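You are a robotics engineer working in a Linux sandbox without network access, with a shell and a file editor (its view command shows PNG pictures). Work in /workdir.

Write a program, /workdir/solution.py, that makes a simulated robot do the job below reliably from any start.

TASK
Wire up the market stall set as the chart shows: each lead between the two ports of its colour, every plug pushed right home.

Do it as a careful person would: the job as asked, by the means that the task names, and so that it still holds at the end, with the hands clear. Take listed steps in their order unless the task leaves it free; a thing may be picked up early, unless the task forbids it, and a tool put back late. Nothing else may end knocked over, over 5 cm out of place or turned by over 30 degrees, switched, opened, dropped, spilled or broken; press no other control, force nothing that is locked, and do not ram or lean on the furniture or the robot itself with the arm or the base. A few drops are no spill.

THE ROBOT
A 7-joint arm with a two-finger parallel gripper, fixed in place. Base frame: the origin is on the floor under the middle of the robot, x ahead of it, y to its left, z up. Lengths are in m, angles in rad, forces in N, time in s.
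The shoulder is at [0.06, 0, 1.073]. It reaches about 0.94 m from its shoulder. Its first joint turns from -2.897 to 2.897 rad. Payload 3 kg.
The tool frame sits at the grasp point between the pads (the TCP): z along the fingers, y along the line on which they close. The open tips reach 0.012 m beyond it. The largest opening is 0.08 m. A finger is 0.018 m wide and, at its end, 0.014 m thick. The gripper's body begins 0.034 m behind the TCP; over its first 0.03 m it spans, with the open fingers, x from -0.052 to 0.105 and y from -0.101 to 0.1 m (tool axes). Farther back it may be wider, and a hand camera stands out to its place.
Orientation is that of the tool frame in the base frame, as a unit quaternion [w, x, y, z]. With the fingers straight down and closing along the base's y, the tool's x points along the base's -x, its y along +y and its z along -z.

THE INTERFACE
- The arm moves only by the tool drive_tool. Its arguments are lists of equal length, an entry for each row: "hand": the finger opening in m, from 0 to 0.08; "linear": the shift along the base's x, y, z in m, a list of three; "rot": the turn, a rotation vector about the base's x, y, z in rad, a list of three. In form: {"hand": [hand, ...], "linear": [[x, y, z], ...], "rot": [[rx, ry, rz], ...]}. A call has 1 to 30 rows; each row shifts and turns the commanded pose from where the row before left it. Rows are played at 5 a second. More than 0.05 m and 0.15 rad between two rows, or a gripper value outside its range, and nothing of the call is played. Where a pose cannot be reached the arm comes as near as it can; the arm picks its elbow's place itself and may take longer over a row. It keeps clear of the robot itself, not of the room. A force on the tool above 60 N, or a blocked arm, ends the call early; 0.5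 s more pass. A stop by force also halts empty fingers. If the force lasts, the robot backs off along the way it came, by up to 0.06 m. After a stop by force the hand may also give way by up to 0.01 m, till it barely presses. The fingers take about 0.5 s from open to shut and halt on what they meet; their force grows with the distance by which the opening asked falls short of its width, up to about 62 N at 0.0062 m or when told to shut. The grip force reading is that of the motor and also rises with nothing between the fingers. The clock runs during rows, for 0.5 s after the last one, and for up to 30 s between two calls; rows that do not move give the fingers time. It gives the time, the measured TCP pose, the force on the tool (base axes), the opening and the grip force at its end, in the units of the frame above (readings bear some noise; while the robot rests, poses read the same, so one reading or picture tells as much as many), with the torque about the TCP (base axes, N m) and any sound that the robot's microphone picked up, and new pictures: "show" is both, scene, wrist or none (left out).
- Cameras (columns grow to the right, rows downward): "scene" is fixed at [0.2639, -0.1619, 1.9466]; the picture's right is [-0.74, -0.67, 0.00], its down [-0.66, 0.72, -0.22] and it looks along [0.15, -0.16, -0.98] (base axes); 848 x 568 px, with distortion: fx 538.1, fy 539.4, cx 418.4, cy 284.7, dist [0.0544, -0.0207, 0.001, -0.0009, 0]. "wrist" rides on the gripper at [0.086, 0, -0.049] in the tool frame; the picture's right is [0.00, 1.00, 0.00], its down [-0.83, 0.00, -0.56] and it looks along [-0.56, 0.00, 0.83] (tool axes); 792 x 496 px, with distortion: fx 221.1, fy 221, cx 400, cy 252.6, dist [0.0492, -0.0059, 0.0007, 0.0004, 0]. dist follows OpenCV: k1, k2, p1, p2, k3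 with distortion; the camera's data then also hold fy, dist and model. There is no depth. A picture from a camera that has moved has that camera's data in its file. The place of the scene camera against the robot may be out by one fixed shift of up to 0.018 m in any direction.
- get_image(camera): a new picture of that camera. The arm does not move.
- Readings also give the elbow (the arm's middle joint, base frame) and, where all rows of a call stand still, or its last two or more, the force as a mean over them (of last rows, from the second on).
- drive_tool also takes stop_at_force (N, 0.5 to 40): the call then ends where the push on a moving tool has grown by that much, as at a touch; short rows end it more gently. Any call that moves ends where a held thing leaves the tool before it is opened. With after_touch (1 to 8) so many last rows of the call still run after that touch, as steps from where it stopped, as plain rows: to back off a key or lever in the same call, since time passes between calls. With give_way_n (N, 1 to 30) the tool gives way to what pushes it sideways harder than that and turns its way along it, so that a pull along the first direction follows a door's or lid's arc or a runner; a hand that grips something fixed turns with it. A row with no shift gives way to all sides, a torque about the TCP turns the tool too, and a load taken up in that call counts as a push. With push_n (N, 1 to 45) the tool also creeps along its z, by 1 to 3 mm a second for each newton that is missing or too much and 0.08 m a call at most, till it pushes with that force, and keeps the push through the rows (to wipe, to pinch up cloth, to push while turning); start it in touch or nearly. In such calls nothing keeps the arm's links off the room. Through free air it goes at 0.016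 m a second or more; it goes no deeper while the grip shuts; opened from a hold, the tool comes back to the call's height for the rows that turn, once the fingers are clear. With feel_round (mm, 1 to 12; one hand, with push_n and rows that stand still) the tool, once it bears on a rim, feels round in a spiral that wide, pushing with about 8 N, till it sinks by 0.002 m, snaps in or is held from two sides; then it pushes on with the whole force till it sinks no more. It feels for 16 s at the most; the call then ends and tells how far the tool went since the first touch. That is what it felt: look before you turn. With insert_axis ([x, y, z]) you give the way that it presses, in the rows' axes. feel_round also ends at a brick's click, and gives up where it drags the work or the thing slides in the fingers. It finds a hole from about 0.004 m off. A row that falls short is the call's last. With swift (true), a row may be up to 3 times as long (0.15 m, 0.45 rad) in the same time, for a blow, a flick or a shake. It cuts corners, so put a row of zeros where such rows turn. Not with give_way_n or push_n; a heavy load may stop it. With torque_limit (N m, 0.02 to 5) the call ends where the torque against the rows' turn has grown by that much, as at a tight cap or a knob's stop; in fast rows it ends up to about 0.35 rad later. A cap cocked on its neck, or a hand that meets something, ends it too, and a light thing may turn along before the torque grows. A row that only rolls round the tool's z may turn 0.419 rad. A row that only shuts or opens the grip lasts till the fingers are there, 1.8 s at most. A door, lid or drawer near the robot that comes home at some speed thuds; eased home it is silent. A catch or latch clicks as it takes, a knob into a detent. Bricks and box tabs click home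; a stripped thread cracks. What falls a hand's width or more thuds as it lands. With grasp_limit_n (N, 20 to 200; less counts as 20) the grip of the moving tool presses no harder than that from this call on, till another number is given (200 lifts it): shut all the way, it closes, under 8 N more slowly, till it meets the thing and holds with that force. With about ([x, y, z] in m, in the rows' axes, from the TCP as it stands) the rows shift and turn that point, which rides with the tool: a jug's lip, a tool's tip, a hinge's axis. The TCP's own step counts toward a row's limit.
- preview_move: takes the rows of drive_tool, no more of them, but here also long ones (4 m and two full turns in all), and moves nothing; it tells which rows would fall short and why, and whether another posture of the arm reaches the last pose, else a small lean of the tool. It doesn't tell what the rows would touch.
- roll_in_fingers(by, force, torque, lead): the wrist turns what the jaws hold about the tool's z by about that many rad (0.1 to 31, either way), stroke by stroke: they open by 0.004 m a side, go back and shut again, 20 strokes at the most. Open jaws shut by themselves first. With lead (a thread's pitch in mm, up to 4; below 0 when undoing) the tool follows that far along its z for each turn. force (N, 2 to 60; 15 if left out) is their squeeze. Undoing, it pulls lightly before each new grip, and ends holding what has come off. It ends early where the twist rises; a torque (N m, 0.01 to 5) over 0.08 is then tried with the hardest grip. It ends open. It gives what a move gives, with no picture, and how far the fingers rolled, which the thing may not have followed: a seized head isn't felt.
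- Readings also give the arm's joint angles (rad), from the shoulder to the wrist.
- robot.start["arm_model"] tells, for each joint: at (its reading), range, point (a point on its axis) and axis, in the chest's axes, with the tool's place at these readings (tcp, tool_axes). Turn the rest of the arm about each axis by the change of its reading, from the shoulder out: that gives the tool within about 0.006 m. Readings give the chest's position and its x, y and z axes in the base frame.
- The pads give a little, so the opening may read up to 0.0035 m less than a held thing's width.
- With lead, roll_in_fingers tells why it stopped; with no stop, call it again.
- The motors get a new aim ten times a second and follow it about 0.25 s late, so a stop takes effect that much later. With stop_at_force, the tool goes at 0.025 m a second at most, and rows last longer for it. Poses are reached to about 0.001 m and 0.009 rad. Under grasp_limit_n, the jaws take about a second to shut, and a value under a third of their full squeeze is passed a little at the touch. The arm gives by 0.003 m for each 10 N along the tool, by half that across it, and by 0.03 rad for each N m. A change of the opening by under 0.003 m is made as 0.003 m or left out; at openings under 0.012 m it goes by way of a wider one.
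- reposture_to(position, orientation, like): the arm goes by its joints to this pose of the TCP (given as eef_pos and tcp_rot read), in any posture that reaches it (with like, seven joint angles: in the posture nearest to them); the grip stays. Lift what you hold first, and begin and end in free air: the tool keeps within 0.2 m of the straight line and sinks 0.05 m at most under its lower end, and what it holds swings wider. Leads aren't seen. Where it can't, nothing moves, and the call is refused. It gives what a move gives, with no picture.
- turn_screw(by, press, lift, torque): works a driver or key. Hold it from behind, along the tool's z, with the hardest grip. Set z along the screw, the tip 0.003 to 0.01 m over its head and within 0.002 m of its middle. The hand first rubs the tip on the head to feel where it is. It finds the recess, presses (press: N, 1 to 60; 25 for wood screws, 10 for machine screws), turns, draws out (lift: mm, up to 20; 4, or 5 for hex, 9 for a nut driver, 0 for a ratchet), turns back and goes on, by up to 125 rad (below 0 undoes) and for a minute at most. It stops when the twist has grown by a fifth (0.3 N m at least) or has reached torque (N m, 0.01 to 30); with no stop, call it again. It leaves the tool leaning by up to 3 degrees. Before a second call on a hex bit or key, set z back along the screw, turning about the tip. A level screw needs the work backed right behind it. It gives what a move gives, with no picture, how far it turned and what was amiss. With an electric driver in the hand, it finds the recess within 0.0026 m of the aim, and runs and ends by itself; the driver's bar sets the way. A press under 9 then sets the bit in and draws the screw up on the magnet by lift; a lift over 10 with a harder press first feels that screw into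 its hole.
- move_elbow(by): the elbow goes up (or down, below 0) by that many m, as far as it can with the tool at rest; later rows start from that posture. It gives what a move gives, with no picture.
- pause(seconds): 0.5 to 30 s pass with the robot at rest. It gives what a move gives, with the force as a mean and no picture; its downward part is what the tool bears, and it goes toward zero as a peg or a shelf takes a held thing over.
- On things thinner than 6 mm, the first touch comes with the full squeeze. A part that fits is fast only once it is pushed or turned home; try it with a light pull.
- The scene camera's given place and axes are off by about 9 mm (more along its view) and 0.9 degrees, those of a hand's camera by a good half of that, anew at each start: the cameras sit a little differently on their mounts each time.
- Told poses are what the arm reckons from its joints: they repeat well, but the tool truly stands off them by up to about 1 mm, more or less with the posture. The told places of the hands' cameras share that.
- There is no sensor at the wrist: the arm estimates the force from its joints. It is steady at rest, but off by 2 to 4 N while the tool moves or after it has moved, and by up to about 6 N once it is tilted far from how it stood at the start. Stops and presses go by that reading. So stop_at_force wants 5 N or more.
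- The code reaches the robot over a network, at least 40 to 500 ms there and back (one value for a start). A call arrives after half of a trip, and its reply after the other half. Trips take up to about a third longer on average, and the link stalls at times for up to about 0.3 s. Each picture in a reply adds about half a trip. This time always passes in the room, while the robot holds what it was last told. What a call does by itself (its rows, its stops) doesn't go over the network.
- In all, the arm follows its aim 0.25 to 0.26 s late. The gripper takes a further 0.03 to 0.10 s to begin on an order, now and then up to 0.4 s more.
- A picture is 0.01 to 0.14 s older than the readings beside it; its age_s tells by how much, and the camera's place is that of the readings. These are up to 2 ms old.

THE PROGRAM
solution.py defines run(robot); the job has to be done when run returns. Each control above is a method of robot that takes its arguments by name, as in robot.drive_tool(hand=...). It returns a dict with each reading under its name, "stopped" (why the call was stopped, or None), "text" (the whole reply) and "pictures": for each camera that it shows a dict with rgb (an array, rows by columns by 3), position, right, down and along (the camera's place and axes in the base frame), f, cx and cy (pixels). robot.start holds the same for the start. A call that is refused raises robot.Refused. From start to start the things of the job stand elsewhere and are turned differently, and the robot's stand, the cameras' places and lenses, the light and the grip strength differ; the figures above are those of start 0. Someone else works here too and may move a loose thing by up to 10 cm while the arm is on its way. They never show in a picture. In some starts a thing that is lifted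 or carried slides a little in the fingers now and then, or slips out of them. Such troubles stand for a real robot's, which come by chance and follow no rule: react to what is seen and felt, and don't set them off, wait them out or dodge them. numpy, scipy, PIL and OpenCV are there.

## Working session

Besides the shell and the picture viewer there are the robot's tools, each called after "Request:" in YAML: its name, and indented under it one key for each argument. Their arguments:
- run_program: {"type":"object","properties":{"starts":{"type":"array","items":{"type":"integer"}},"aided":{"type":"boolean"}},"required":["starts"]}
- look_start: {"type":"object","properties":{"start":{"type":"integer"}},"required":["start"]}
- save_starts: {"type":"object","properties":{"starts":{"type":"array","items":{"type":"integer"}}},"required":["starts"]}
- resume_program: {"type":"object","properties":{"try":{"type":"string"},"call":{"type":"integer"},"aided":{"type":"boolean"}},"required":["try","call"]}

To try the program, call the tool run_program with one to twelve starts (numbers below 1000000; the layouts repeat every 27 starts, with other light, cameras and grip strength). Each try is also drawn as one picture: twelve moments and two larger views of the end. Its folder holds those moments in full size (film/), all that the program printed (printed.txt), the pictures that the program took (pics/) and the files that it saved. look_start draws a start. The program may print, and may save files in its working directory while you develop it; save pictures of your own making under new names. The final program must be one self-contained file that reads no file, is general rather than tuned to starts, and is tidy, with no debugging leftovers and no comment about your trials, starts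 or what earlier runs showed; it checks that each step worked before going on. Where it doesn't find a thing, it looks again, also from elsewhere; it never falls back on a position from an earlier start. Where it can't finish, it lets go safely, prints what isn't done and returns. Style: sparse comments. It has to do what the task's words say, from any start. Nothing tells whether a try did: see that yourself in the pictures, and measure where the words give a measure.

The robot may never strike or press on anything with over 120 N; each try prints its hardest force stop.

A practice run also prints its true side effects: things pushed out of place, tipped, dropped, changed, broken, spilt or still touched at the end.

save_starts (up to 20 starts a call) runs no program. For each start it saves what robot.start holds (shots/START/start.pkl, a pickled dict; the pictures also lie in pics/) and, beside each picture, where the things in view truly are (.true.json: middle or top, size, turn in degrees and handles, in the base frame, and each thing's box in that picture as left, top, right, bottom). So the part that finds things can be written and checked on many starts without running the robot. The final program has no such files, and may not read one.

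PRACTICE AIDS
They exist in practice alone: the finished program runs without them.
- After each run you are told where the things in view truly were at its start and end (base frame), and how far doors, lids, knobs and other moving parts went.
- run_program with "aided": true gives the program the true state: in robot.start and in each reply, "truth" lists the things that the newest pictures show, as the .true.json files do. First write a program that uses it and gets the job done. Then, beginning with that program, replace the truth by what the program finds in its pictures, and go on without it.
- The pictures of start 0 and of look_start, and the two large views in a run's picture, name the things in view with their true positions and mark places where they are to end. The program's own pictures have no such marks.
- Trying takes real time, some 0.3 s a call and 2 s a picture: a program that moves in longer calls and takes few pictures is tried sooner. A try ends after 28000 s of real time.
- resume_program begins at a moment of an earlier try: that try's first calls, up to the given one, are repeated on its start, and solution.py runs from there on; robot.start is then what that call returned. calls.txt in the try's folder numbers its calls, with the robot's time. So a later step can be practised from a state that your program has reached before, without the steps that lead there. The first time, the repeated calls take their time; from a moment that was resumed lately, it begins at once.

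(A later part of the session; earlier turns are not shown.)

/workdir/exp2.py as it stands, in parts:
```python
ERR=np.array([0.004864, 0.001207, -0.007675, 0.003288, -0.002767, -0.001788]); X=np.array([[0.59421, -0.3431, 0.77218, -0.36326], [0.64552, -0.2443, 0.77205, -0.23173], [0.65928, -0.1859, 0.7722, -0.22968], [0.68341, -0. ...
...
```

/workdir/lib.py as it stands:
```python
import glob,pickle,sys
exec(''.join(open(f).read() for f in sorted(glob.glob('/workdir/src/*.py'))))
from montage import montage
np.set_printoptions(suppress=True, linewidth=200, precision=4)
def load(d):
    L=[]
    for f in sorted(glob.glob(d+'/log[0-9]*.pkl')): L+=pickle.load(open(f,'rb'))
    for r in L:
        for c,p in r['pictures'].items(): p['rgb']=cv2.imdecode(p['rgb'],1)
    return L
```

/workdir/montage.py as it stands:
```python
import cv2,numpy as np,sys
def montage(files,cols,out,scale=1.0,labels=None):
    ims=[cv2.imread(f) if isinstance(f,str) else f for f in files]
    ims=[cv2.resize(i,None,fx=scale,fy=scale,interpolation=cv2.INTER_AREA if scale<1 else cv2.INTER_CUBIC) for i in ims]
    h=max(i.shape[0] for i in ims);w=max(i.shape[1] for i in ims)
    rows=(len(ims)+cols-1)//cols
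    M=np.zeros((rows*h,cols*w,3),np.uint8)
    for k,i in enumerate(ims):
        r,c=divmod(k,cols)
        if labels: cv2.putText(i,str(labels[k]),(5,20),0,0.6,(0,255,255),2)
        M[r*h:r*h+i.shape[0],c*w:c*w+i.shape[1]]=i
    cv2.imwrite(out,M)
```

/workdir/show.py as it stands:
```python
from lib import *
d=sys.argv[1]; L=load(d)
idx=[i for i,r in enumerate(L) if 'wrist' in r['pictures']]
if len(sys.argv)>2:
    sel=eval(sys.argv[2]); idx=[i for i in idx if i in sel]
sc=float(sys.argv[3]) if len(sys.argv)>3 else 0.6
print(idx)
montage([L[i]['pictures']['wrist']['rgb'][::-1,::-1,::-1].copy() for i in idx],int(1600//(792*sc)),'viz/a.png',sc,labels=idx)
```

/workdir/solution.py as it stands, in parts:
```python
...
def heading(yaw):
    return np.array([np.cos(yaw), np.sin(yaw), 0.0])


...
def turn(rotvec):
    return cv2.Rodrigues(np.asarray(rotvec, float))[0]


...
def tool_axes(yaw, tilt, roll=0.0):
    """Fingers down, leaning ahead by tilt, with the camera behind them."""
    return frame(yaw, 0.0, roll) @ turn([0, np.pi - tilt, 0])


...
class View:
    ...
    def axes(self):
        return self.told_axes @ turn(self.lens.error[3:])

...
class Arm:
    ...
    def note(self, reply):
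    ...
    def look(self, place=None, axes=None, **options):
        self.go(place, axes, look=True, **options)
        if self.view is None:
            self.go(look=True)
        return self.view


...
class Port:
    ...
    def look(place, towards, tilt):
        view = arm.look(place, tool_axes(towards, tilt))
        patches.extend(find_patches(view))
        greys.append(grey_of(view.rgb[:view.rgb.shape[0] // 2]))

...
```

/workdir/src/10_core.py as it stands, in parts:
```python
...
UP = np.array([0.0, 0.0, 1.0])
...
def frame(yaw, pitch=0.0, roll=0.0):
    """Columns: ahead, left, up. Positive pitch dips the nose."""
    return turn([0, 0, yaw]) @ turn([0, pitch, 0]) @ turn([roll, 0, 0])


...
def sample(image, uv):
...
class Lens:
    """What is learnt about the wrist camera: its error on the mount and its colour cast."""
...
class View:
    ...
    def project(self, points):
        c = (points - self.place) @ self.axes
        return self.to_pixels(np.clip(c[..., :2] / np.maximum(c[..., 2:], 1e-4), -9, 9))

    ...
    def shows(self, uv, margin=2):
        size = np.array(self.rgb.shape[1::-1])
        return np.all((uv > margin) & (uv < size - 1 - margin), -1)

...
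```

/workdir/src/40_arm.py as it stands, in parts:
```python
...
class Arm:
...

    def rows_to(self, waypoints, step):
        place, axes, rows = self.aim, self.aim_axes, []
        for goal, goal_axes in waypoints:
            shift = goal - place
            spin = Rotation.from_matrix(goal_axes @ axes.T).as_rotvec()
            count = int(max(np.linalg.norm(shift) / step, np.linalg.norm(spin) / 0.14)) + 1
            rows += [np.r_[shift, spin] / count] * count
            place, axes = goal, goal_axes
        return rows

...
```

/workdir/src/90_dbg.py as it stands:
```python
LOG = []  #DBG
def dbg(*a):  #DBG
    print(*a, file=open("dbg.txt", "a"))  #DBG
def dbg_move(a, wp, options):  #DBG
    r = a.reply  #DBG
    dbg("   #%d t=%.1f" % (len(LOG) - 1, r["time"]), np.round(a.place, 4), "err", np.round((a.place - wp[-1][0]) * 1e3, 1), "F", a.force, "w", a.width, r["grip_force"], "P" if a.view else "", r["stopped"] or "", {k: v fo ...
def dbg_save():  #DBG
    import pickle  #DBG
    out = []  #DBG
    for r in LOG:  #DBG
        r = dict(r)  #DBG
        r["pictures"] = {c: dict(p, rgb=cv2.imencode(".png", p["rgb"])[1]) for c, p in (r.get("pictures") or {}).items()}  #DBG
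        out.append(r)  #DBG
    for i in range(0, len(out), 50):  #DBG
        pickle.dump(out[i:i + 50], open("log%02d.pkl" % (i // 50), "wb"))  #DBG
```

```bash
cd /workdir && python - <<'E'
from lib import *
L=load('runs/014_start10')
for i in (0,1,2,11,12,23,28,29,30,31,38): print(i,L[i]['joint angles'],L[i]['elbow'])
print(L[30]['text']); print(L[31]['text'][:600])
E
```

```text
0 [0.101, -0.742, -0.122, 2.691, -0.087, 1.192, 0.045] [-0.0919, -0.0259, 1.3612]
1 [1.395, -0.531, -2.149, 2.457, 0.34, -0.086, -1.124] [0.0929, -0.2079, 1.3231]
2 [1.689, -0.794, -2.402, 2.274, 0.298, -0.218, -1.152] [0.147, -0.26, 1.2511]
11 [1.279, -0.326, -1.981, 2.402, 0.419, 0.12, -1.051] [0.094, -0.1489, 1.3621]
12 [1.929, -0.703, -2.41, 1.656, -0.464, 0.702, -1.778] [0.2, -0.216, 1.2738]
23 [1.948, -0.892, -2.388, 1.545, -0.541, 0.702, -1.979] [0.217, -0.243, 1.2251]
28 [1.909, -0.757, -2.388, 1.588, -0.508, 0.74, -1.785] [0.2001, -0.2271, 1.262]
29 [1.14, -0.368, -1.908, 2.433, 0.37, 0.119, -1.091] [0.073, -0.1589, 1.358]
30 [2.857, -1.717, -1.566, 1.784, -2.414, 1.525, 1.464] [0.3831, -0.0079, 1.027]
31 [2.855, -1.719, -1.569, 1.782, -2.416, 1.52, 1.464] [0.3832, -0.009, 1.0258]
38 [2.857, -1.712, -1.56, 1.738, -2.398, 1.506, 1.443] [0.3842, -0.0078, 1.0292]
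time: 64.8
eef_pos: [0.6305, 0.4618, 0.8774]
tcp_rot: [0.344, -0.017, 0.939, 0.007]
wrist_force: [-2.5, 0.8, 1.1]
wrist_torque: [-0.33, -0.16, -0.26]
gripper_width: 0.0
grip_force: 34.1
joint angles: [2.857, -1.717, -1.566, 1.784, -2.414, 1.525, 1.464]
elbow: [0.3831, -0.0079, 1.027]
out of reach, approached as far as the arm can: row 23 (row 23: joint 1, 2 at its end (1 is at the shoulder); short by 0.018 m and 0.0 rad)
joints allow a turn about the tool's z of: [0.524, -5.061]
chest position: [0.0001, 0.0, 1.0731]
chest axes: [[1.0, 0.0, 0.0], [0.0, 1.0, 0.0], [0.0, 0.0, 1.0]]
time: 65.7
eef_pos: [0.6318, 0.4608, 0.8753]
tcp_rot: [0.345, -0.017, 0.938, 0.008]
wrist_force: [-1.6, 1.1, 1.3]
wrist_torque: [-0.3, -0.12, -0.24]
gripper_width: 0.0
grip_force: 34.5
joint angles: [2.855, -1.719, -1.569, 1.782, -2.416, 1.52, 1.464]
elbow: [0.3832, -0.009, 1.0258]
out of reach, approached as far as the arm can: row 1 (row 1: joint 1, 2 at its end (1 is at the shoulder); short by 0.028 m and 0.0 rad)
joints allow a turn about the tool's z of: [0.524, -5.061]
chest position: [0.0001, 0.0, 1.0731]
chest axes: [[1.0, 0.0, 0.0], [0.0, 1.0, 0.0], [0.0, 0.0, 1.0]]
```

```bash
cd /workdir && python - <<'E'
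from lib import *
ims=[];lab=[]
for d in sorted(glob.glob('runs/009*')+glob.glob('runs/010*')+['runs/008_start11'],key=lambda d:int(d.split('start')[1])):
    L=load(d); S=pickle.load(open(d+'/survey.pkl','rb')); lens=Lens(); lens.error=S['error']; lens.white=S['white']
    P=S['ports']; yaw=np.median([p[2] for p in P]); F=frame(yaw); o=[p for p in P if p[0]=='yellow'][0][1]-0.036*UP
    X,Y=np.meshgrid(np.arange(0.02,-.42,-.0025),np.arange(.55,-.45,-.0025),indexing='ij'); p=o+np.stack([X,Y,0*X],-1)@F.T
    best=np.full(X.shape,9.);im=np.zeros(X.shape+(3,),np.uint8)
    for r in L[S['n']:]:
        v=View(r['pictures']['wrist'],lens); uv=v.project(p); dd=np.linalg.norm(p-v.place,axis=-1)+9*~v.shows(uv)
        m=dd<best; im[m]=sample(v.rgb,uv)[m]; best[m]=dd[m]
    im=im[...,::-1].copy()
    for c,q,_ in P:
        l=(q-o)@F; cv2.circle(im,(int((.55-l[1])/.0025),int((.02-l[0])/.0025)),4,dict(orange=(0,128,255),blue=(255,0,0),green=(0,255,0),yellow=(0,255,255),red=(0,0,255))[c],-1)
    ims.append(im);lab.append(d.split('start')[1])
montage(ims[:24],4,'viz/a.png',labels=lab)
E
```

```text
(no output)
```

View /workdir/viz/a.png

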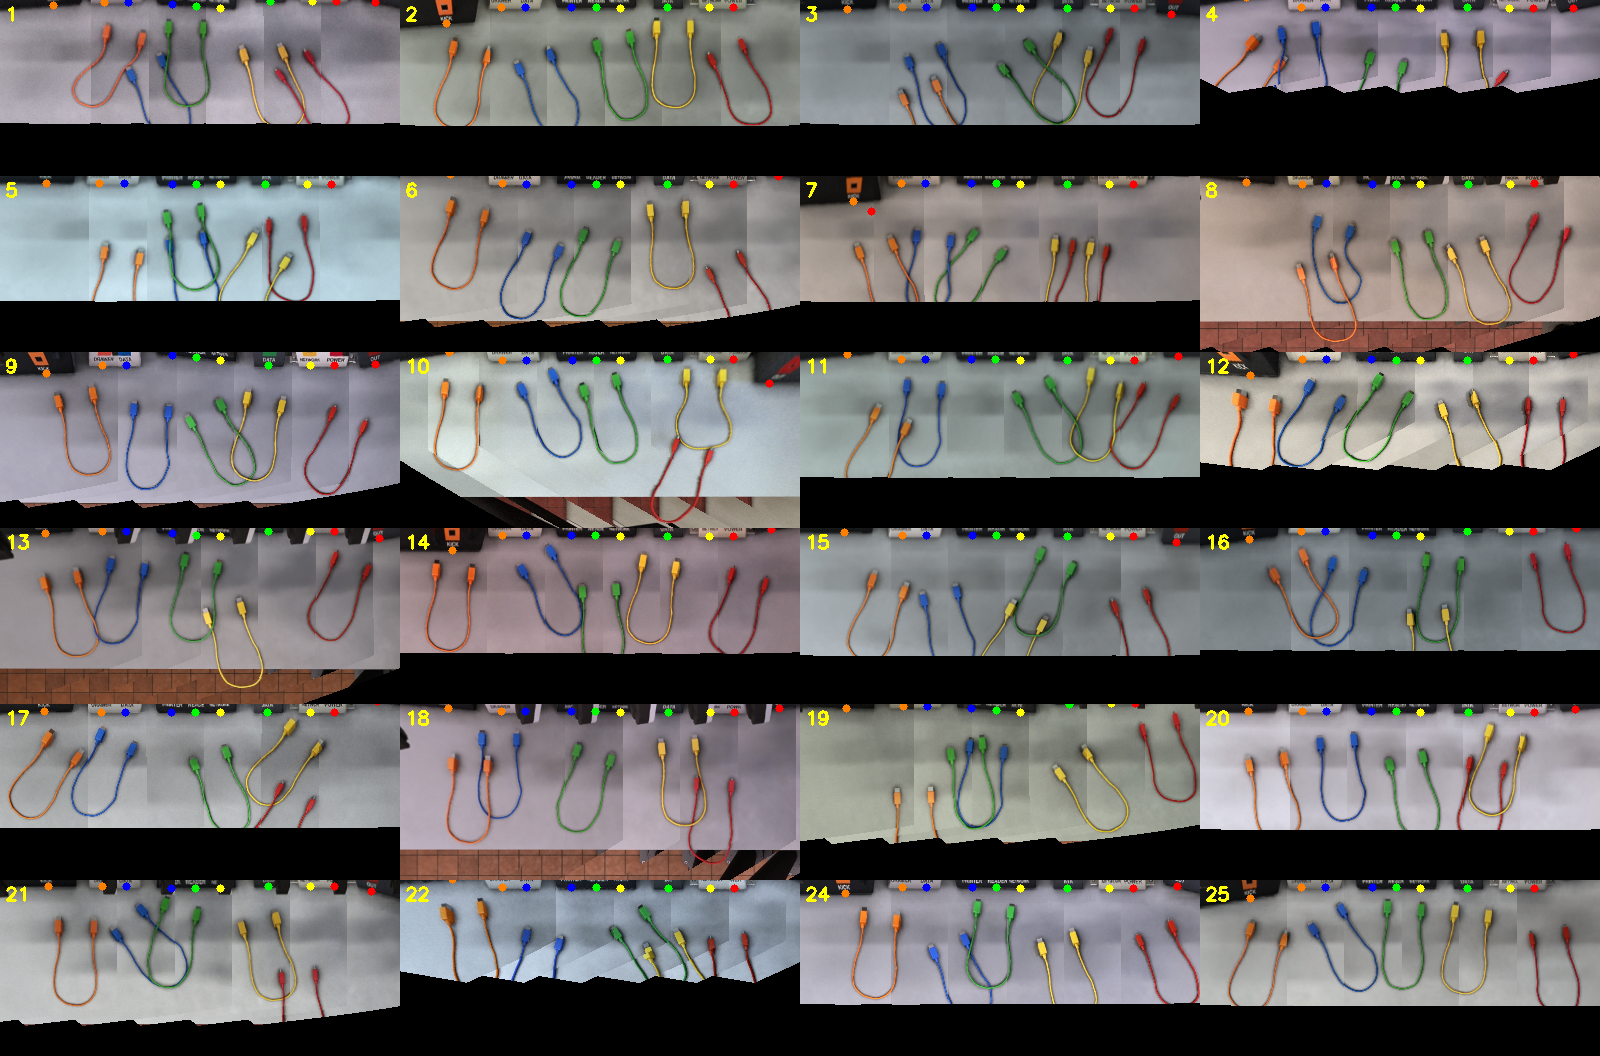

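```bash
cd /workdir && (head -2 exp2.py; cat <<'E'
def run(robot):
    np.set_printoptions(suppress=True, linewidth=200)
    try: go(robot)
    finally: dbg_save()
def go(robot):
    a = Arm(robot); a.lens.error=ERR; z=0.7322; T=0.56
    tru=robot.start['truth']
    for name,near,pi,nose,back,hz in (('orange',(0.59,0.37),8,.013,-0.004,.0165),('blue',(0.65,0.181),6,.009,0.004,.0205),('red',(0.493,-0.143),1,.01,0.003,.0205)):
        t=min((t for t in tru if t['name']==name+' plug'),key=lambda t:np.hypot(*(np.array(t['centre'][:2])-near)))
        dbg('====',t)
        yaw=np.radians(t['yaw']+90); rear=np.array(t['centre'])-heading(yaw)*(t['size'][2]/2-0.010)
        g=rear+back*heading(yaw); g[2]=z+hz; A=tool_axes(yaw,T)
        a.go(g+0.05*UP,A,hand=0.03)
        a.go(g,step=0.015)
        a.go(hand=0.0,rest=3)
        a.look(g+0.06*UP,step=0.02); dbg('width',a.width)
        p=X[pi,:3]; py=-0.232; F=frame(py); dz=hz-t['size'][1]/2
        off=np.array([back-0.028-nose,0,dz])
        def pose(s,e):
            R=F@frame(*np.radians(e[2:])); return p+F@[0,e[0]*1e-3,e[1]*1e-3]+s*F[:,0]+R@off, R@tool_axes(0,T)
        q,A=pose(-0.04,[0]*5); a.go(q+0.03*UP,A,step=0.02)
        a.go(*pose(-0.004,[0]*5),step=0.015,rest=2); comp=a.aim-a.place
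        for e in ([0,0,0,0,0],[1.5,0,0,0,0],[-1.5,0,0,0,0],[0,1.5,0,0,0],[0,-1.5,0,0,0],[2.7,0,0,0,0],[0,2.7,0,0,0],[0,0,5,0,0],[0,0,0,5,0],[0,0,0,-5,0],[0,0,0,10,0],[0,0,0,0,6],[0,0,0,0,0]):
            q,A=pose(-0.004,e); a.go(q+comp,A,step=0.005,rest=1)
            q,A=pose(nose+0.005,e); a.go(q+comp,A,step=0.002,stop_at_force=22,rest=2)
            dbg(' ',e,np.round((a.place-pose(nose,e)[0])@F*1e3,1),np.round(a.force@F),a.reply.get('heard'),'STOP' if a.reply['stopped'] else '',a.width)
            q,A=pose(-0.012,e); a.go(q+comp,A,step=0.004,rest=1)
            if np.linalg.norm(a.force)>7 or a.reply['stopped']: dbg('     out',np.round(a.force@F),a.reply['stopped'],a.width); break
        a.look()
        a.go(a.place); a.go(hand=0.03,rest=2)
        a.go(a.aim+0.07*UP-0.05*F[:,0])
E
) > exp4.py; cat src/[1-5]*.py src/90_dbg.py exp4.py > solution.py
```

```text
(no output)
```

Request:
run_program:
  starts: [23]
  aided: true

```text
start 23: the program ran to its end; ended at 312 s after 147 calls; force stops 0; side effects: none; picture: runs/015_start23/film.png
truly, at the start (base frame, m): orange lead middle [0.484, 0.441, 0.734]; orange plug middle [0.611, 0.454, 0.74], turned -104.0 degrees; orange plug middle [0.59, 0.37, 0.74], turned -104.0 degrees; blue lead middle [0.531, 0.223, 0.735]; blue plug middle [0.649, 0.267, 0.737], turned -90.0 degrees; blue plug middle [0.65, 0.181, 0.737], turned -90.0 degrees; green lead middle [0.503, 0.058, 0.735]; green plug middle [0.596, 0.132, 0.737], turned -74.0 degrees; green plug middle [0.637, 0.053, 0.737], turned -79.0 degrees; yellow lead middle [0.49, 0.021, 0.737]; yellow plug middle [0.611, -0.02, 0.74], turned -128.0 degrees; yellow plug middle [0.557, -0.087, 0.74], turned -127.0 degrees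; red lead middle [0.39, -0.216, 0.735]; red plug middle [0.493, -0.143, 0.738], turned -75.0 degrees; red plug middle [0.515, -0.226, 0.738], turned -75.0 degrees; battery pack middle [0.674, -0.416, 0.816], turned -111.0 degrees
truly, at the end (base frame, m): orange lead middle [0.588, 0.339, 0.735]; orange plug middle [0.63, 0.472, 0.74], turned -43.0 degrees; orange plug middle [0.738, 0.341, 0.74], turned -69.0 degrees; blue lead middle [0.571, 0.189, 0.735]; blue plug middle [0.651, 0.267, 0.737], turned -78.0 degrees; blue plug middle [0.717, 0.175, 0.737], turned -85.0 degrees; green lead middle [0.503, 0.058, 0.735]; green plug middle [0.596, 0.132, 0.737], turned -74.0 degrees; green plug middle [0.637, 0.053, 0.737], turned -79.0 degrees; yellow lead middle [0.49, 0.021, 0.737]; yellow plug middle [0.611, -0.02, 0.74], turned -128.0 degrees; yellow plug middle [0.557, -0.087, 0.74], turned -127.0 degrees; red lead middle [0.467, -0.222, 0.735]; red plug middle [0.592, -0.218, 0.738], turned -107.0 degrees; red plug middle [0.573, -0.268, 0.738], turned -88.0 degrees; battery pack middle [0.674, -0.416, 0.816], turned -111.0 degrees
```

```bash
cd /workdir && grep -v '#' runs/015_start23/dbg.txt | cut -c1-150; python show.py runs/015_start23 "range(1,999)" 0.66
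```

```text
==== {'name': 'orange plug', 'centre': [0.59, 0.37, 0.74], 'size': [0.015, 0.015, 0.051], 'yaw': -104.0, 'tilt': 90, 'foot_top_z': [0.732, 0.747]}
width 0.0139
  [0, 0, 0, 0, 0] [ 0.4  0.  -0.3] [-11.  -4.   2.] snap  0.0139
  [1.5, 0, 0, 0, 0] [-12.3   1.5  -0.1] [-2. -0.  0.] None STOP 0.0139
  [-1.5, 0, 0, 0, 0] [-1.3  1.4  0.9] [-12.   1.   0.] None  0.0139
  [0, 1.5, 0, 0, 0] [-6.1 -0.4  1. ] [-1.  1. -3.] None STOP 0.0139
  [0, -1.5, 0, 0, 0] [-11.2  -0.1   1.7] [-1.  2.  0.] None STOP 0.0139
  [2.7, 0, 0, 0, 0] [-12.1   0.1  -0.6] [-0.  0. -1.] None STOP 0.0139
  [0, 2.7, 0, 0, 0] [-6.  -0.2  0.7] [ 0.  1. -4.] None STOP 0.0139
  [0, 0, 5, 0, 0] [-5.   0.4  2.1] [-2. -1. -1.] None STOP 0.0139
  [0, 0, 0, 5, 0] [-6.5  0.1  0.9] [-1. -2.  0.] None STOP 0.0139
  [0, 0, 0, -5, 0] [-0.2 -0.1  1.3] [-13.  -2.   1.] snap  0.0139
  [0, 0, 0, 10, 0] [-7.5 -0.4 -0.2] [-1.  2. -1.] None STOP 0.0139
  [0, 0, 0, 0, 6] [-10.   -0.2   1. ] [-3.  0. -0.] None STOP 0.0139
  [0, 0, 0, 0, 0] [-0.2  0.3  0.5] [ 4.  2. -2.] snap STOP 0.0139
==== {'name': 'blue plug', 'centre': [0.65, 0.181, 0.737], 'size': [0.017, 0.01, 0.047], 'yaw': -90.0, 'tilt': 90, 'foot_top_z': [0.732, 0.742]}
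width 0.0156
  [0, 0, 0, 0, 0] [-0.2  0.7  0.1] [-16.  -3.   2.] snap  0.0156
  [1.5, 0, 0, 0, 0] [4.1 2.  0.9] [-4.  1.  1.] snap  0.0156
  [-1.5, 0, 0, 0, 0] [1.7 3.7 0.2] [-11.   2.   0.] None  0.0156
  [0, 1.5, 0, 0, 0] [ 3.3  3.1 -0.4] [-11.   1.   0.] None  0.0156
  [0, -1.5, 0, 0, 0] [ 3.2  3.5 -0.1] [-9. -0. -0.] None  0.0156
  [2.7, 0, 0, 0, 0] [7.  4.1 0.3] [-2.  2. -1.] None  0.0156
  [0, 2.7, 0, 0, 0] [4.3 6.  0.3] [-10.  -0.   1.] None  0.0156
  [0, 0, 5, 0, 0] [ 5.5  6.5 -0.1] [-8.  2. -1.] None  0.0156
  [0, 0, 0, 5, 0] [ 5.9  6.  -0.5] [-9.  2.  0.] None  0.0156
  [0, 0, 0, -5, 0] [ 5.8  6.  -0.7] [-8. -0. -2.] None  0.0156
  [0, 0, 0, 10, 0] [ 8.4  8.4 -0.1] [-6.  5. -0.] None  0.0156
  [0, 0, 0, 0, 6] [ 8.6  8.4 -0. ] [-4.  3. -0.] None  0.0156
  [0, 0, 0, 0, 0] [10.4  8.5 -0.1] [-3.  1.  0.] None  0.0156
==== {'name': 'red plug', 'centre': [0.493, -0.143, 0.738], 'size': [0.012, 0.012, 0.048], 'yaw': -75.0, 'tilt': 90, 'foot_top_z': [0.732, 0.744]}
width 0.0108
  [0, 0, 0, 0, 0] [ 3.9  0.2 -1. ] [-3.  2. -4.] None  0.0108
  [1.5, 0, 0, 0, 0] [ 3.4 -1.  -1. ] [-3. -1. -4.] None  0.0108
  [-1.5, 0, 0, 0, 0] [ 2.2  1.4 -1. ] [-2.  2. -2.] None  0.0108
  [0, 1.5, 0, 0, 0] [ 0.9  0.6 -1.4] [-4.  0. -2.] None  0.0108
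  [0, -1.5, 0, 0, 0] [ 1.1  1.1 -0.2] [ 1.  0. -1.] None  0.0108
  [2.7, 0, 0, 0, 0] [-0.5  1.5 -0.3] [-2.  1. -0.] None  0.0108
  [0, 2.7, 0, 0, 0] [-0.9  1.3 -0.6] [ 1.  1. -2.] None  0.0108
  [0, 0, 5, 0, 0] [-2.1  1.7 -0.2] [-2.  2. -1.] None  0.0108
  [0, 0, 0, 5, 0] [-2.1  2.1 -0.8] [ 0.  1. -1.] None  0.0108
  [0, 0, 0, -5, 0] [-3.8  2.9 -0.2] [ 0.  2. -1.] None  0.0108
  [0, 0, 0, 10, 0] [-4.3  2.8 -0.8] [-0.  0. -0.] None  0.0108
  [0, 0, 0, 0, 6] [-5.4  3.  -0.9] [-0.  1. -1.] None  0.0108
  [0, 0, 0, 0, 0] [-6.   3.8 -0.7] [-1.  1. -1.] None  0.0108
[4, 46, 53, 95, 102, 144]
```

```bash
cd /workdir && grep '#' runs/015_start23/dbg.txt | cut -c1-135 | sed -n '5,16p;54,62p;99,116p'; python - <<'E'
from lib import *
L=load('runs/015_start23')
print(L[11]['text']); print(L[106]['text'][-300:])
E
```

```text
   #5 t=12.7 [0.6968 0.3396 0.8105] err [ 0.8 -0.1 -0.7] F [-0.2  1.7 -1.2] w 0.0139 65.8   
   #6 t=14.6 [0.7319 0.3317 0.7804] err [ 0.8  0.3 -0.8] F [ 0.    0.68 -1.08] w 0.0139 65.7   
   #7 t=15.7 [0.7308 0.3314 0.7817] err [ 0.5  0.2 -0.3] F [ 1.2  0.9 -0.9] w 0.0139 65.6   
   #8 t=19.2 [0.748  0.3275 0.7809] err [-3.7  1.4 -1.1] F [-11.42  -1.47   1.52] w 0.0139 66.0   {'heard': 'snap'}
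   #9 t=21.7 [0.724  0.3342 0.7818] err [ 1.5  1.2 -0.2] F [ 1.5  1.1 -1.1] w 0.0139 66.0   {'heard': 'pop'}
   #10 t=23.0 [0.7325 0.3332 0.7816] err [ 1.9  0.5 -0.4] F [ 0.6 -0.6 -2. ] w 0.0139 66.1   
   #11 t=25.4 [0.7363 0.3333 0.7811] err [-15.7   5.7  -0.9] F [-1.8  0.2  0.3] w 0.0139 66.5  stopped in row 8: the force on the tool 
   #12 t=27.1 [0.7233 0.3338 0.7828] err [ 0.5 -0.7  0.8] F [ 0.9  0.2 -1. ] w 0.0139 66.2   
   #13 t=28.4 [0.7298 0.329  0.7823] err [-0.1 -0.7  0.3] F [ 1.1  0.7 -1.3] w 0.0139 66.4   
   #14 t=31.9 [0.7463 0.3277 0.7821] err [-5.   3.   0.1] F [-10.96   3.71   0.22] w 0.0139 65.9   
   #15 t=34.4 [0.7226 0.3309 0.7823] err [ 0.5 -0.7  0.3] F [ 1.6  0.3 -0.7] w 0.0139 66.0   
   #16 t=35.7 [0.7307 0.3308 0.7831] err [ 0.4 -0.4 -0.4] F [ 1.8  0.1 -1.8] w 0.0139 66.3   
   #54 t=111.2 [0.6664 0.1665 0.8175] err [-1.1 -0.2 -0.1] F [-0.2  0.3 -1.5] w 0.0156 66.1   
   #55 t=113.2 [0.7018 0.1578 0.7869] err [-0.8 -0.6 -0.7] F [ 1.9   0.45 -1.54] w 0.0156 65.8   
   #56 t=114.3 [0.7025 0.1591 0.788 ] err [-0.8  0.1 -0.3] F [ 0.6  1.8 -0.6] w 0.0156 65.5   
   #57 t=117.4 [0.7152 0.1561 0.7877] err [-5.6  1.3 -0.6] F [-16.01   0.19   2.01] w 0.0156 66.0   {'heard': 'snap'}
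   #58 t=119.8 [0.6954 0.1613 0.7879] err [-0.1  0.5 -0.4] F [ 1.5  0.9 -0.5] w 0.0156 65.8   {'heard': 'pop'}
   #59 t=121.1 [0.7039 0.1609 0.7881] err [ 0.2  0.5 -0.2] F [ 1.5  1.3 -1.2] w 0.0156 66.4   
   #60 t=124.2 [0.72   0.1579 0.7885] err [-1.2  1.6  0.2] F [-4.02  1.7   0.68] w 0.0156 65.7   {'heard': 'snap'}
   #61 t=126.5 [0.6967 0.1631 0.7876] err [ 0.8  0.8 -0.7] F [ 0.2  1.  -1.6] w 0.0156 65.8   {'heard': 'pop'}
   #62 t=127.8 [0.7038 0.1584 0.788 ] err [ 0.8  0.9 -0.3] F [ 0.6  0.  -0.5] w 0.0156 66.1   
   #99 t=209.0 [ 0.4894 -0.1402  0.8023] err [ 7.   5.6 -0.4] F [ 1.3  1.  -0.3] w 0.0295 0.1   
   #100 t=210.5 [ 0.4897 -0.1397  0.7514] err [ 7.3  6.1 -1.3] F [1.9 0.8 0.6] w 0.0295 0.1   
   #101 t=212.3 [ 0.4897 -0.1398  0.7515] err [ 7.3  6.  -1.2] F [2.39 0.88 0.91] w 0.0108 66.1   
   #102 t=214.2 [ 0.4898 -0.1399  0.8113] err [ 7.4  5.9 -1.4] F [ 1.56  1.18 -0.79] w 0.0108 65.9 P  
   #103 t=216.4 [ 0.5798 -0.221   0.8162] err [ 7.3  6.1 -0.3] F [ 0.3  2.3 -1.7] w 0.0108 66.2   
   #104 t=218.3 [ 0.6146 -0.2292  0.786 ] err [ 7.   6.1 -0.5] F [ 0.97  0.65 -0.34] w 0.0108 65.6   
   #105 t=219.6 [ 0.6084 -0.2358  0.7861] err [ 7.9  5.7 -1. ] F [ 0.8  0.7 -1.2] w 0.0108 66.2   
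   #106 t=222.7 [ 0.625  -0.2392  0.7855] err [ 6.   6.6 -1.6] F [-2.24  2.32 -3.75] w 0.0108 66.4   
   #107 t=225.0 [ 0.5996 -0.2337  0.7863] err [ 6.9  5.9 -0.8] F [1.4 0.4 0.2] w 0.0108 65.5   
   #108 t=226.3 [ 0.6075 -0.234   0.7863] err [ 6.6  6.  -0.8] F [ 0.3 -0.1 -1.1] w 0.0108 65.2   
   #109 t=229.4 [ 0.6246 -0.2388  0.7855] err [ 5.2  5.6 -1.6] F [-3.32 -0.17 -3.83] w 0.0108 66.1   
   #110 t=231.8 [ 0.5995 -0.2316  0.7865] err [ 6.4  6.6 -0.6] F [ 2.3  0.6 -0.7] w 0.0108 66.1   
   #111 t=233.1 [ 0.6061 -0.2361  0.7862] err [ 5.9  6.8 -0.9] F [ 1.5  0.7 -2.6] w 0.0108 65.7   
   #112 t=236.2 [ 0.6233 -0.2392  0.7856] err [ 4.6  8.1 -1.5] F [-1.31  2.71 -2.5 ] w 0.0108 65.8   
   #113 t=238.5 [ 0.5974 -0.2339  0.7861] err [ 5.   7.2 -1. ] F [ 0.7  0.2 -1. ] w 0.0108 65.8   
   #114 t=239.8 [ 0.6054 -0.2345  0.7884] err [ 4.9  7.  -0.2] F [ 0.8  1.2 -2.8] w 0.0108 66.3   
   #115 t=242.9 [ 0.6222 -0.2382  0.7866] err [ 3.2  7.6 -2. ] F [-4.17  1.35 -2.19] w 0.0108 66.2   
   #116 t=245.2 [ 0.5971 -0.2323  0.7878] err [ 4.4  7.3 -0.8] F [ 1.8  0.3 -1.9] w 0.0108 66.1   
time: 25.4
eef_pos: [0.7363, 0.3333, 0.7811]
tcp_rot: [0.272, 0.112, 0.955, -0.03]
wrist_force: [-1.8, 0.2, 0.3]
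wrist_torque: [-0.03, 0.24, 0.13]
gripper_width: 0.0139
grip_force: 66.5
joint angles: [0.515, 0.925, -0.066, 1.529, -0.888, 0.391, 1.503]
elbow: [0.3252, 0.144, 1.1969]
joints allow a turn about the tool's z of: [1.745, -5.236]
chest position: [-0.0001, -0.0001, 1.0728]
chest axes: [[1.0, 0.0, 0.0], [0.0, 1.0, 0.0], [0.0, 0.0, 1.0]]
stopped in row 8: the force on the tool changed by as much as was asked; the commanded pose now lies on the row's line, as far along as the tool got
pper_width: 0.0108
grip_force: 66.4
joint angles: [-0.571, 0.675, 0.103, 2.227, -0.253, -0.298, -0.01]
elbow: [0.2849, -0.1337, 1.2683]
joints allow a turn about the tool's z of: [3.84, -4.887]
chest position: [-0.0001, -0.0001, 1.0728]
chest axes: [[1.0, 0.0, 0.0], [0.0, 1.0, 0.0], [0.0, 0.0, 1.0]]
```

View /workdir/viz/a.png

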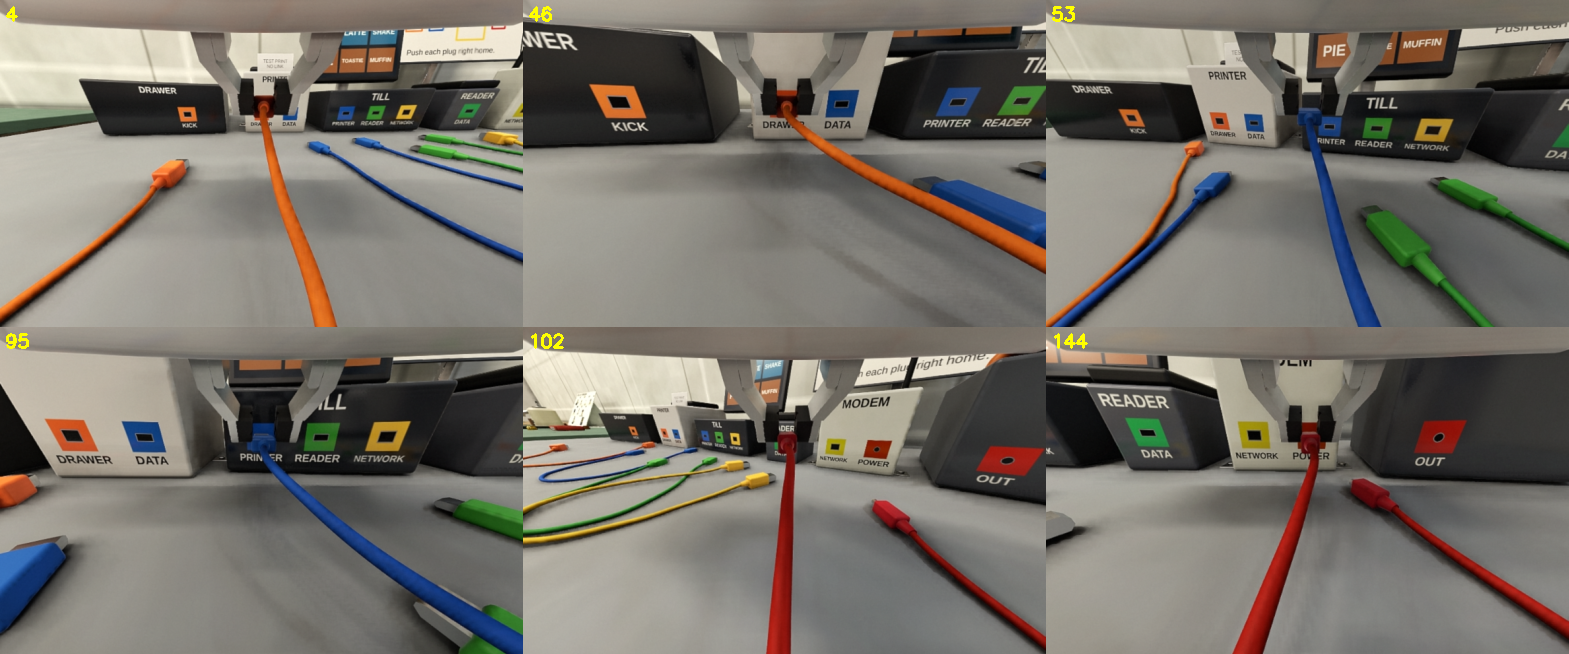

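```bash
cd /workdir && sed -n '1,3p;106,108p' runs/015_start23/calls.txt | cut -c1-420; ls runs/015_start23
```

```text
1 4.6 s drive_tool
2 6.8 s drive_tool
3 8.5 s drive_tool
106 222.7 s drive_tool
107 225.0 s drive_tool
108 226.3 s drive_tool
calls.txt
dbg.txt
film
film.png
log00.pkl
log01.pkl
log02.pkl
pics
printed.txt
solution.py
```

```bash
cd /workdir && cat > exp4.py <<'E'
def run(robot):
    np.set_printoptions(suppress=True, linewidth=200)
    a=Arm(robot); p0=a.place; A0=a.axes; tot=np.zeros(6)
    def d(row,n,**o):
        nonlocal tot
        row=np.array(row,float); a.note(robot.drive_tool(hand=[0.08]*n,linear=[row[:3].tolist()]*n,rot=[row[3:].tolist()]*n,**o)); tot=tot+n*row
        dbg(row,n,o,'drift',np.round((a.place-p0-tot[:3])*1e3,1),np.round((Rotation.from_matrix(a.axes@A0.T).as_rotvec()-tot[3:])*1e3))
    d([.00004,.00014,.00044,0,0,0],30)
    d([.00104,.00114,-.00144,0,0,0.0004],30)
    d([-.001,-.001,.001,0,0,0.0104],30)
    d([0,0,0,0,0,-0.0108],30)
    for i in range(4):
        d([.002,0,0,0,0,0],5); d([-.01,0,0,0,0,0],1)
    for i in range(4):
        d([.002,0,0,0,0,0],5,stop_at_force=20); d([-.01,0,0,0,0,0],1)
    for i in range(3): d([0,0,0,0,0,0],2)
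E
cat src/[1-5]*.py src/90_dbg.py exp4.py > solution.py
```

```text
(no output)
```

Request:
run_program:
  starts: [23]
  aided: true

```text
start 23: the program ran to its end; ended at 51 s after 23 calls; force stops 0; side effects: none; picture: runs/016_start23/film.png
truly, at the start (base frame, m): orange lead middle [0.484, 0.441, 0.734]; orange plug middle [0.611, 0.454, 0.74], turned -104.0 degrees; orange plug middle [0.59, 0.37, 0.74], turned -104.0 degrees; blue lead middle [0.531, 0.223, 0.735]; blue plug middle [0.649, 0.267, 0.737], turned -90.0 degrees; blue plug middle [0.65, 0.181, 0.737], turned -90.0 degrees; green lead middle [0.503, 0.058, 0.735]; green plug middle [0.596, 0.132, 0.737], turned -74.0 degrees; green plug middle [0.637, 0.053, 0.737], turned -79.0 degrees; yellow lead middle [0.49, 0.021, 0.737]; yellow plug middle [0.611, -0.02, 0.74], turned -128.0 degrees; yellow plug middle [0.557, -0.087, 0.74], turned -127.0 degrees; red lead middle [0.39, -0.216, 0.735]; red plug middle [0.493, -0.143, 0.738], turned -75.0 degrees; red plug middle [0.515, -0.226, 0.738], turned -75.0 degrees; battery pack middle [0.674, -0.416, 0.816], turned -111.0 degrees
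truly, at the end (base frame, m): orange lead middle [0.484, 0.441, 0.734]; orange plug middle [0.611, 0.454, 0.74], turned -104.0 degrees; orange plug middle [0.59, 0.37, 0.74], turned -104.0 degrees; blue lead middle [0.531, 0.223, 0.735]; blue plug middle [0.649, 0.267, 0.737], turned -90.0 degrees; blue plug middle [0.65, 0.181, 0.737], turned -90.0 degrees; green lead middle [0.503, 0.058, 0.735]; green plug middle [0.596, 0.132, 0.737], turned -74.0 degrees; green plug middle [0.637, 0.053, 0.737], turned -79.0 degrees; yellow lead middle [0.49, 0.021, 0.737]; yellow plug middle [0.611, -0.02, 0.74], turned -128.0 degrees; yellow plug middle [0.557, -0.087, 0.74], turned -127.0 degrees; red lead middle [0.39, -0.216, 0.735]; red plug middle [0.493, -0.143, 0.738], turned -75.0 degrees; red plug middle [0.515, -0.226, 0.738], turned -75.0 degrees; battery pack middle [0.674, -0.416, 0.816], turned -111.0 degrees
```

```bash
cd /workdir && cat runs/016_start23/dbg.txt
```

```text
[0.00004 0.00014 0.00044 0.      0.      0.     ] 30 {} drift [-1.3 -1.4 -1.3] [0. 0. 0.]
[ 0.00104  0.00114 -0.00144  0.       0.       0.0004 ] 30 {} drift [-2.8 -2.1 -0.3] [ 0.  2. -4.]
[-0.001  -0.001   0.001   0.      0.      0.0104] 30 {} drift [-2.2 -2.8  0.1] [ 2. -2.  1.]
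[ 0.      0.      0.      0.      0.     -0.0108] 30 {} drift [-2.4 -2.7  0.2] [2. 0. 2.]
[0.002 0.    0.    0.    0.    0.   ] 5 {} drift [-2.  -2.6 -0.6] [2. 0. 2.]
[-0.01  0.    0.    0.    0.    0.  ] 1 {} drift [-2.1 -2.1 -0.8] [ 2. -2.  2.]
[0.002 0.    0.    0.    0.    0.   ] 5 {} drift [-2.2 -1.7 -0.1] [2. 0. 2.]
[-0.01  0.    0.    0.    0.    0.  ] 1 {} drift [-2.  -2.4  0. ] [ 2. -2.  2.]
[0.002 0.    0.    0.    0.    0.   ] 5 {} drift [-2.2 -2.5 -0.2] [2. 0. 2.]
[-0.01  0.    0.    0.    0.    0.  ] 1 {} drift [-2.4 -2.1  0.2] [ 2. -2.  2.]
[0.002 0.    0.    0.    0.    0.   ] 5 {} drift [-2.6 -2.2 -0.1] [2. 0. 2.]
[-0.01  0.    0.    0.    0.    0.  ] 1 {} drift [-2.8 -2.2 -0.3] [ 2. -2.  2.]
[0.002 0.    0.    0.    0.    0.   ] 5 {'stop_at_force': 20} drift [-2.4 -2.2 -0.4] [2. 0. 2.]
[-0.01  0.    0.    0.    0.    0.  ] 1 {} drift [-2.3 -2.1 -0.4] [ 2. -2.  2.]
[0.002 0.    0.    0.    0.    0.   ] 5 {'stop_at_force': 20} drift [-1.9 -2.2 -0.2] [2. 0. 2.]
[-0.01  0.    0.    0.    0.    0.  ] 1 {} drift [-2.1 -2.4 -0.3] [ 2. -2.  2.]
[0.002 0.    0.    0.    0.    0.   ] 5 {'stop_at_force': 20} drift [-1.6 -2.7 -0.1] [2. 0. 2.]
[-0.01  0.    0.    0.    0.    0.  ] 1 {} drift [-2.7 -2.8 -0.1] [ 2. -2.  2.]
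[0.002 0.    0.    0.    0.    0.   ] 5 {'stop_at_force': 20} drift [-2.6 -2.  -0.1] [2. 0. 2.]
[-0.01  0.    0.    0.    0.    0.  ] 1 {} drift [-2.5 -2.1 -0.1] [ 2. -2.  2.]
[0. 0. 0. 0. 0. 0.] 2 {} drift [-2.3 -1.9 -0.2] [2. 0. 2.]
[0. 0. 0. 0. 0. 0.] 2 {} drift [-2.3 -1.9 -0.1] [2. 0. 2.]
[0. 0. 0. 0. 0. 0.] 2 {} drift [-2.3 -1.9 -0.2] [2. 0. 2.]
```

```bash
cd /workdir && python - <<'E'
s=open('src/40_arm.py').read()
old=s[s.index("    def rows_to"):s.index("    def go(")]
new='''    def rows_to(self, waypoints, step, swing=0.14):
        """The robot takes rows to four decimals, so they are rounded such that they still add up."""
        place, axes, rows = self.aim, self.aim_axes, [np.zeros(6)]
        for goal, goal_axes in waypoints:
            shift = goal - place
            spin = Rotation.from_matrix(goal_axes @ axes.T).as_rotvec()
            count = int(max(np.linalg.norm(shift) / step, np.linalg.norm(spin) / swing)) + 1
            rows += [np.r_[shift, spin] / count] * count
            place, axes = goal, goal_axes
        return np.diff(np.round(np.cumsum(rows, 0), 4), axis=0).round(4)

    def follow(self, waypoints, hand=None, step=0.04, swing=0.14, rest=0, look=False, **options):
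        """Drives through the waypoints; False if the robot stopped or fell short."""
        if hand is not None:
            self.hand = round(float(hand), 4)
        rows = np.r_[self.rows_to(waypoints, step, swing), np.zeros((max(rest, 2 * look), 6))]
        while len(rows):
            part, rows = rows[:30], rows[30:]
            show = {"show": "wrist"} if look and not len(rows) else {}
            self.note(self.robot.drive_tool(hand=[self.hand] * len(part), linear=part[:, :3].tolist(),
                                            rot=part[:, 3:].tolist(), **show, **options))
            dbg_move(self, waypoints, options)  #DBG
            cut_short = bool(self.reply["stopped"]) or "out of reach" in self.reply["text"]
            if cut_short or "push_n" in options:
                self.aim, self.aim_axes = self.place, self.axes
                return not cut_short
            for row in part:
                self.aim, self.aim_axes = self.aim + row[:3], turn(row[3:]) @ self.aim_axes
        return True

'''
open('src/40_arm.py','w').write(s.replace(old,new))
E
(head -2 exp2.py; cat <<'E'
def run(robot):
    np.set_printoptions(suppress=True, linewidth=200)
    try: go(robot)
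    finally: dbg_save()
def go(robot):
    a = Arm(robot); a.lens.error=ERR; z=0.7322; T=0.56
    tru=robot.start['truth']
    for name,near,pi,nose,back,hz in (('orange',(0.59,0.37),8,.013,0.0,.0165),('blue',(0.65,0.181),6,.009,0.003,.0205),('red',(0.493,-0.143),1,.01,0.002,.0205)):
        t=min((t for t in tru if t['name']==name+' plug'),key=lambda t:np.hypot(*(np.array(t['centre'][:2])-near)))
        dbg('====',t)
        yaw=np.radians(t['yaw']+90); rear=np.array(t['centre'])-heading(yaw)*(t['size'][2]/2-0.010)
        g=rear+back*heading(yaw); g[2]=z+hz; A=tool_axes(yaw,T)
        a.go(g+0.05*UP,A,hand=0.03)
        a.go(g,step=0.015)
        a.go(hand=0.0,rest=3)
        tip=rear+(0.028+nose)*heading(yaw); tip[2]=z+t['size'][1]/2; tip=(tip-a.place)@a.axes; tip[1]=0
        a.look(g+0.06*UP,step=0.02); dbg('width',a.width)
        p=X[pi,:3]; py=-0.232; F=frame(py)
        def pose(s,e):
            R=F@frame(*np.radians(e[2:5]))@tool_axes(0,T); return p+F@[s,e[0]*1e-3,e[1]*1e-3]-R@tip, R
        rd=lambda:(a.place+a.axes@tip-p)@F
        q,A=pose(-0.04,[0]*5); a.go(q+0.03*UP,A,step=0.02)
        for e in ([0,0,0,0,0],[.8,0,0,0,0],[-.8,0,0,0,0],[0,.8,0,0,0],[0,-.8,0,0,0],[1.6,0,0,0,0],[-1.6,0,0,0,0],[0,1.6,0,0,0],[0,-1.6,0,0,0],[0,0,4,0,0],[0,0,0,4,0],[0,0,0,-4,0],[0,0,0,0,6],[2,2,0,0,0,1],[0,-3,0,0,0,1]):
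            c=np.zeros(3); out=[]
            for s in (-0.015,-0.008,-0.002):
                q,A=pose(s,e); a.go(q+F@c,A,step=0.004)
                if s>-0.01: c+=(np.array([s,e[0]*1e-3,e[1]*1e-3])-rd())*0.8
            dbg(' ',e,np.round(rd()*1e3,1))
            if len(e)>5:
                a.go(rest=3,push_n=18,feel_round=4,insert_axis=F[:,0].tolist())
                dbg('       feel',np.round(rd()*1e3,1),np.round(a.force@F),a.reply.get('heard'),a.reply['text'].split('chest axes')[1][50:])
                a.look()
            else:
              for s in (0.004,nose+0.001,nose+0.007):
                q,A=pose(s,e); a.go(q+F@c,A,step=0.002)
                out+=[np.round(rd()*1e3,1),np.round(a.force@F),a.reply.get('heard') or '','|']
                if a.force@F[:,0]<-11 and s<nose: break
              dbg('      ',*out)
            q,A=pose(-0.015,e); a.go(q+F@c,A,step=0.004)
            if np.linalg.norm(a.force)>7 or a.reply['stopped']: dbg('     out',np.round(a.force@F),a.reply['stopped'],a.width); break
        a.look()
        a.go(a.place); a.go(hand=0.03,rest=2)
        a.go(a.aim+0.07*UP-0.05*F[:,0])
E
) > exp4.py; cat src/[1-5]*.py src/90_dbg.py exp4.py > solution.py
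```

```text
(no output)
```

Request:
run_program:
  starts: [23]
  aided: true

```text
start 23: the program ran to its end; ended at 483 s after 303 calls; force stops 1, the hardest at 68 N; side effects: none; picture: runs/017_start23/film.png
truly, at the start (base frame, m): orange lead middle [0.484, 0.441, 0.734]; orange plug middle [0.611, 0.454, 0.74], turned -104.0 degrees; orange plug middle [0.59, 0.37, 0.74], turned -104.0 degrees; blue lead middle [0.531, 0.223, 0.735]; blue plug middle [0.649, 0.267, 0.737], turned -90.0 degrees; blue plug middle [0.65, 0.181, 0.737], turned -90.0 degrees; green lead middle [0.503, 0.058, 0.735]; green plug middle [0.596, 0.132, 0.737], turned -74.0 degrees; green plug middle [0.637, 0.053, 0.737], turned -79.0 degrees; yellow lead middle [0.49, 0.021, 0.737]; yellow plug middle [0.611, -0.02, 0.74], turned -128.0 degrees; yellow plug middle [0.557, -0.087, 0.74], turned -127.0 degrees; red lead middle [0.39, -0.216, 0.735]; red plug middle [0.493, -0.143, 0.738], turned -75.0 degrees; red plug middle [0.515, -0.226, 0.738], turned -75.0 degrees; battery pack middle [0.674, -0.416, 0.816], turned -111.0 degrees
truly, at the end (base frame, m): orange lead middle [0.602, 0.344, 0.743]; orange plug middle [0.63, 0.473, 0.74], turned -43.0 degrees; orange plug middle [0.763, 0.322, 0.772], turned -100.0 degrees; blue lead middle [0.564, 0.184, 0.738]; blue plug middle [0.651, 0.267, 0.737], turned -76.0 degrees; blue plug middle [0.703, 0.159, 0.738], turned -86.0 degrees; green lead middle [0.503, 0.058, 0.735]; green plug middle [0.596, 0.132, 0.737], turned -74.0 degrees; green plug middle [0.637, 0.053, 0.737], turned -79.0 degrees; yellow lead middle [0.49, 0.021, 0.737]; yellow plug middle [0.611, -0.02, 0.74],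 turned -128.0 degrees; yellow plug middle [0.557, -0.087, 0.74], turned -127.0 degrees; red lead middle [0.482, -0.228, 0.735]; red plug middle [0.608, -0.238, 0.738], turned -112.0 degrees; red plug middle [0.581, -0.272, 0.738], turned -87.0 degrees; battery pack middle [0.674, -0.416, 0.816], turned -111.0 degrees
```

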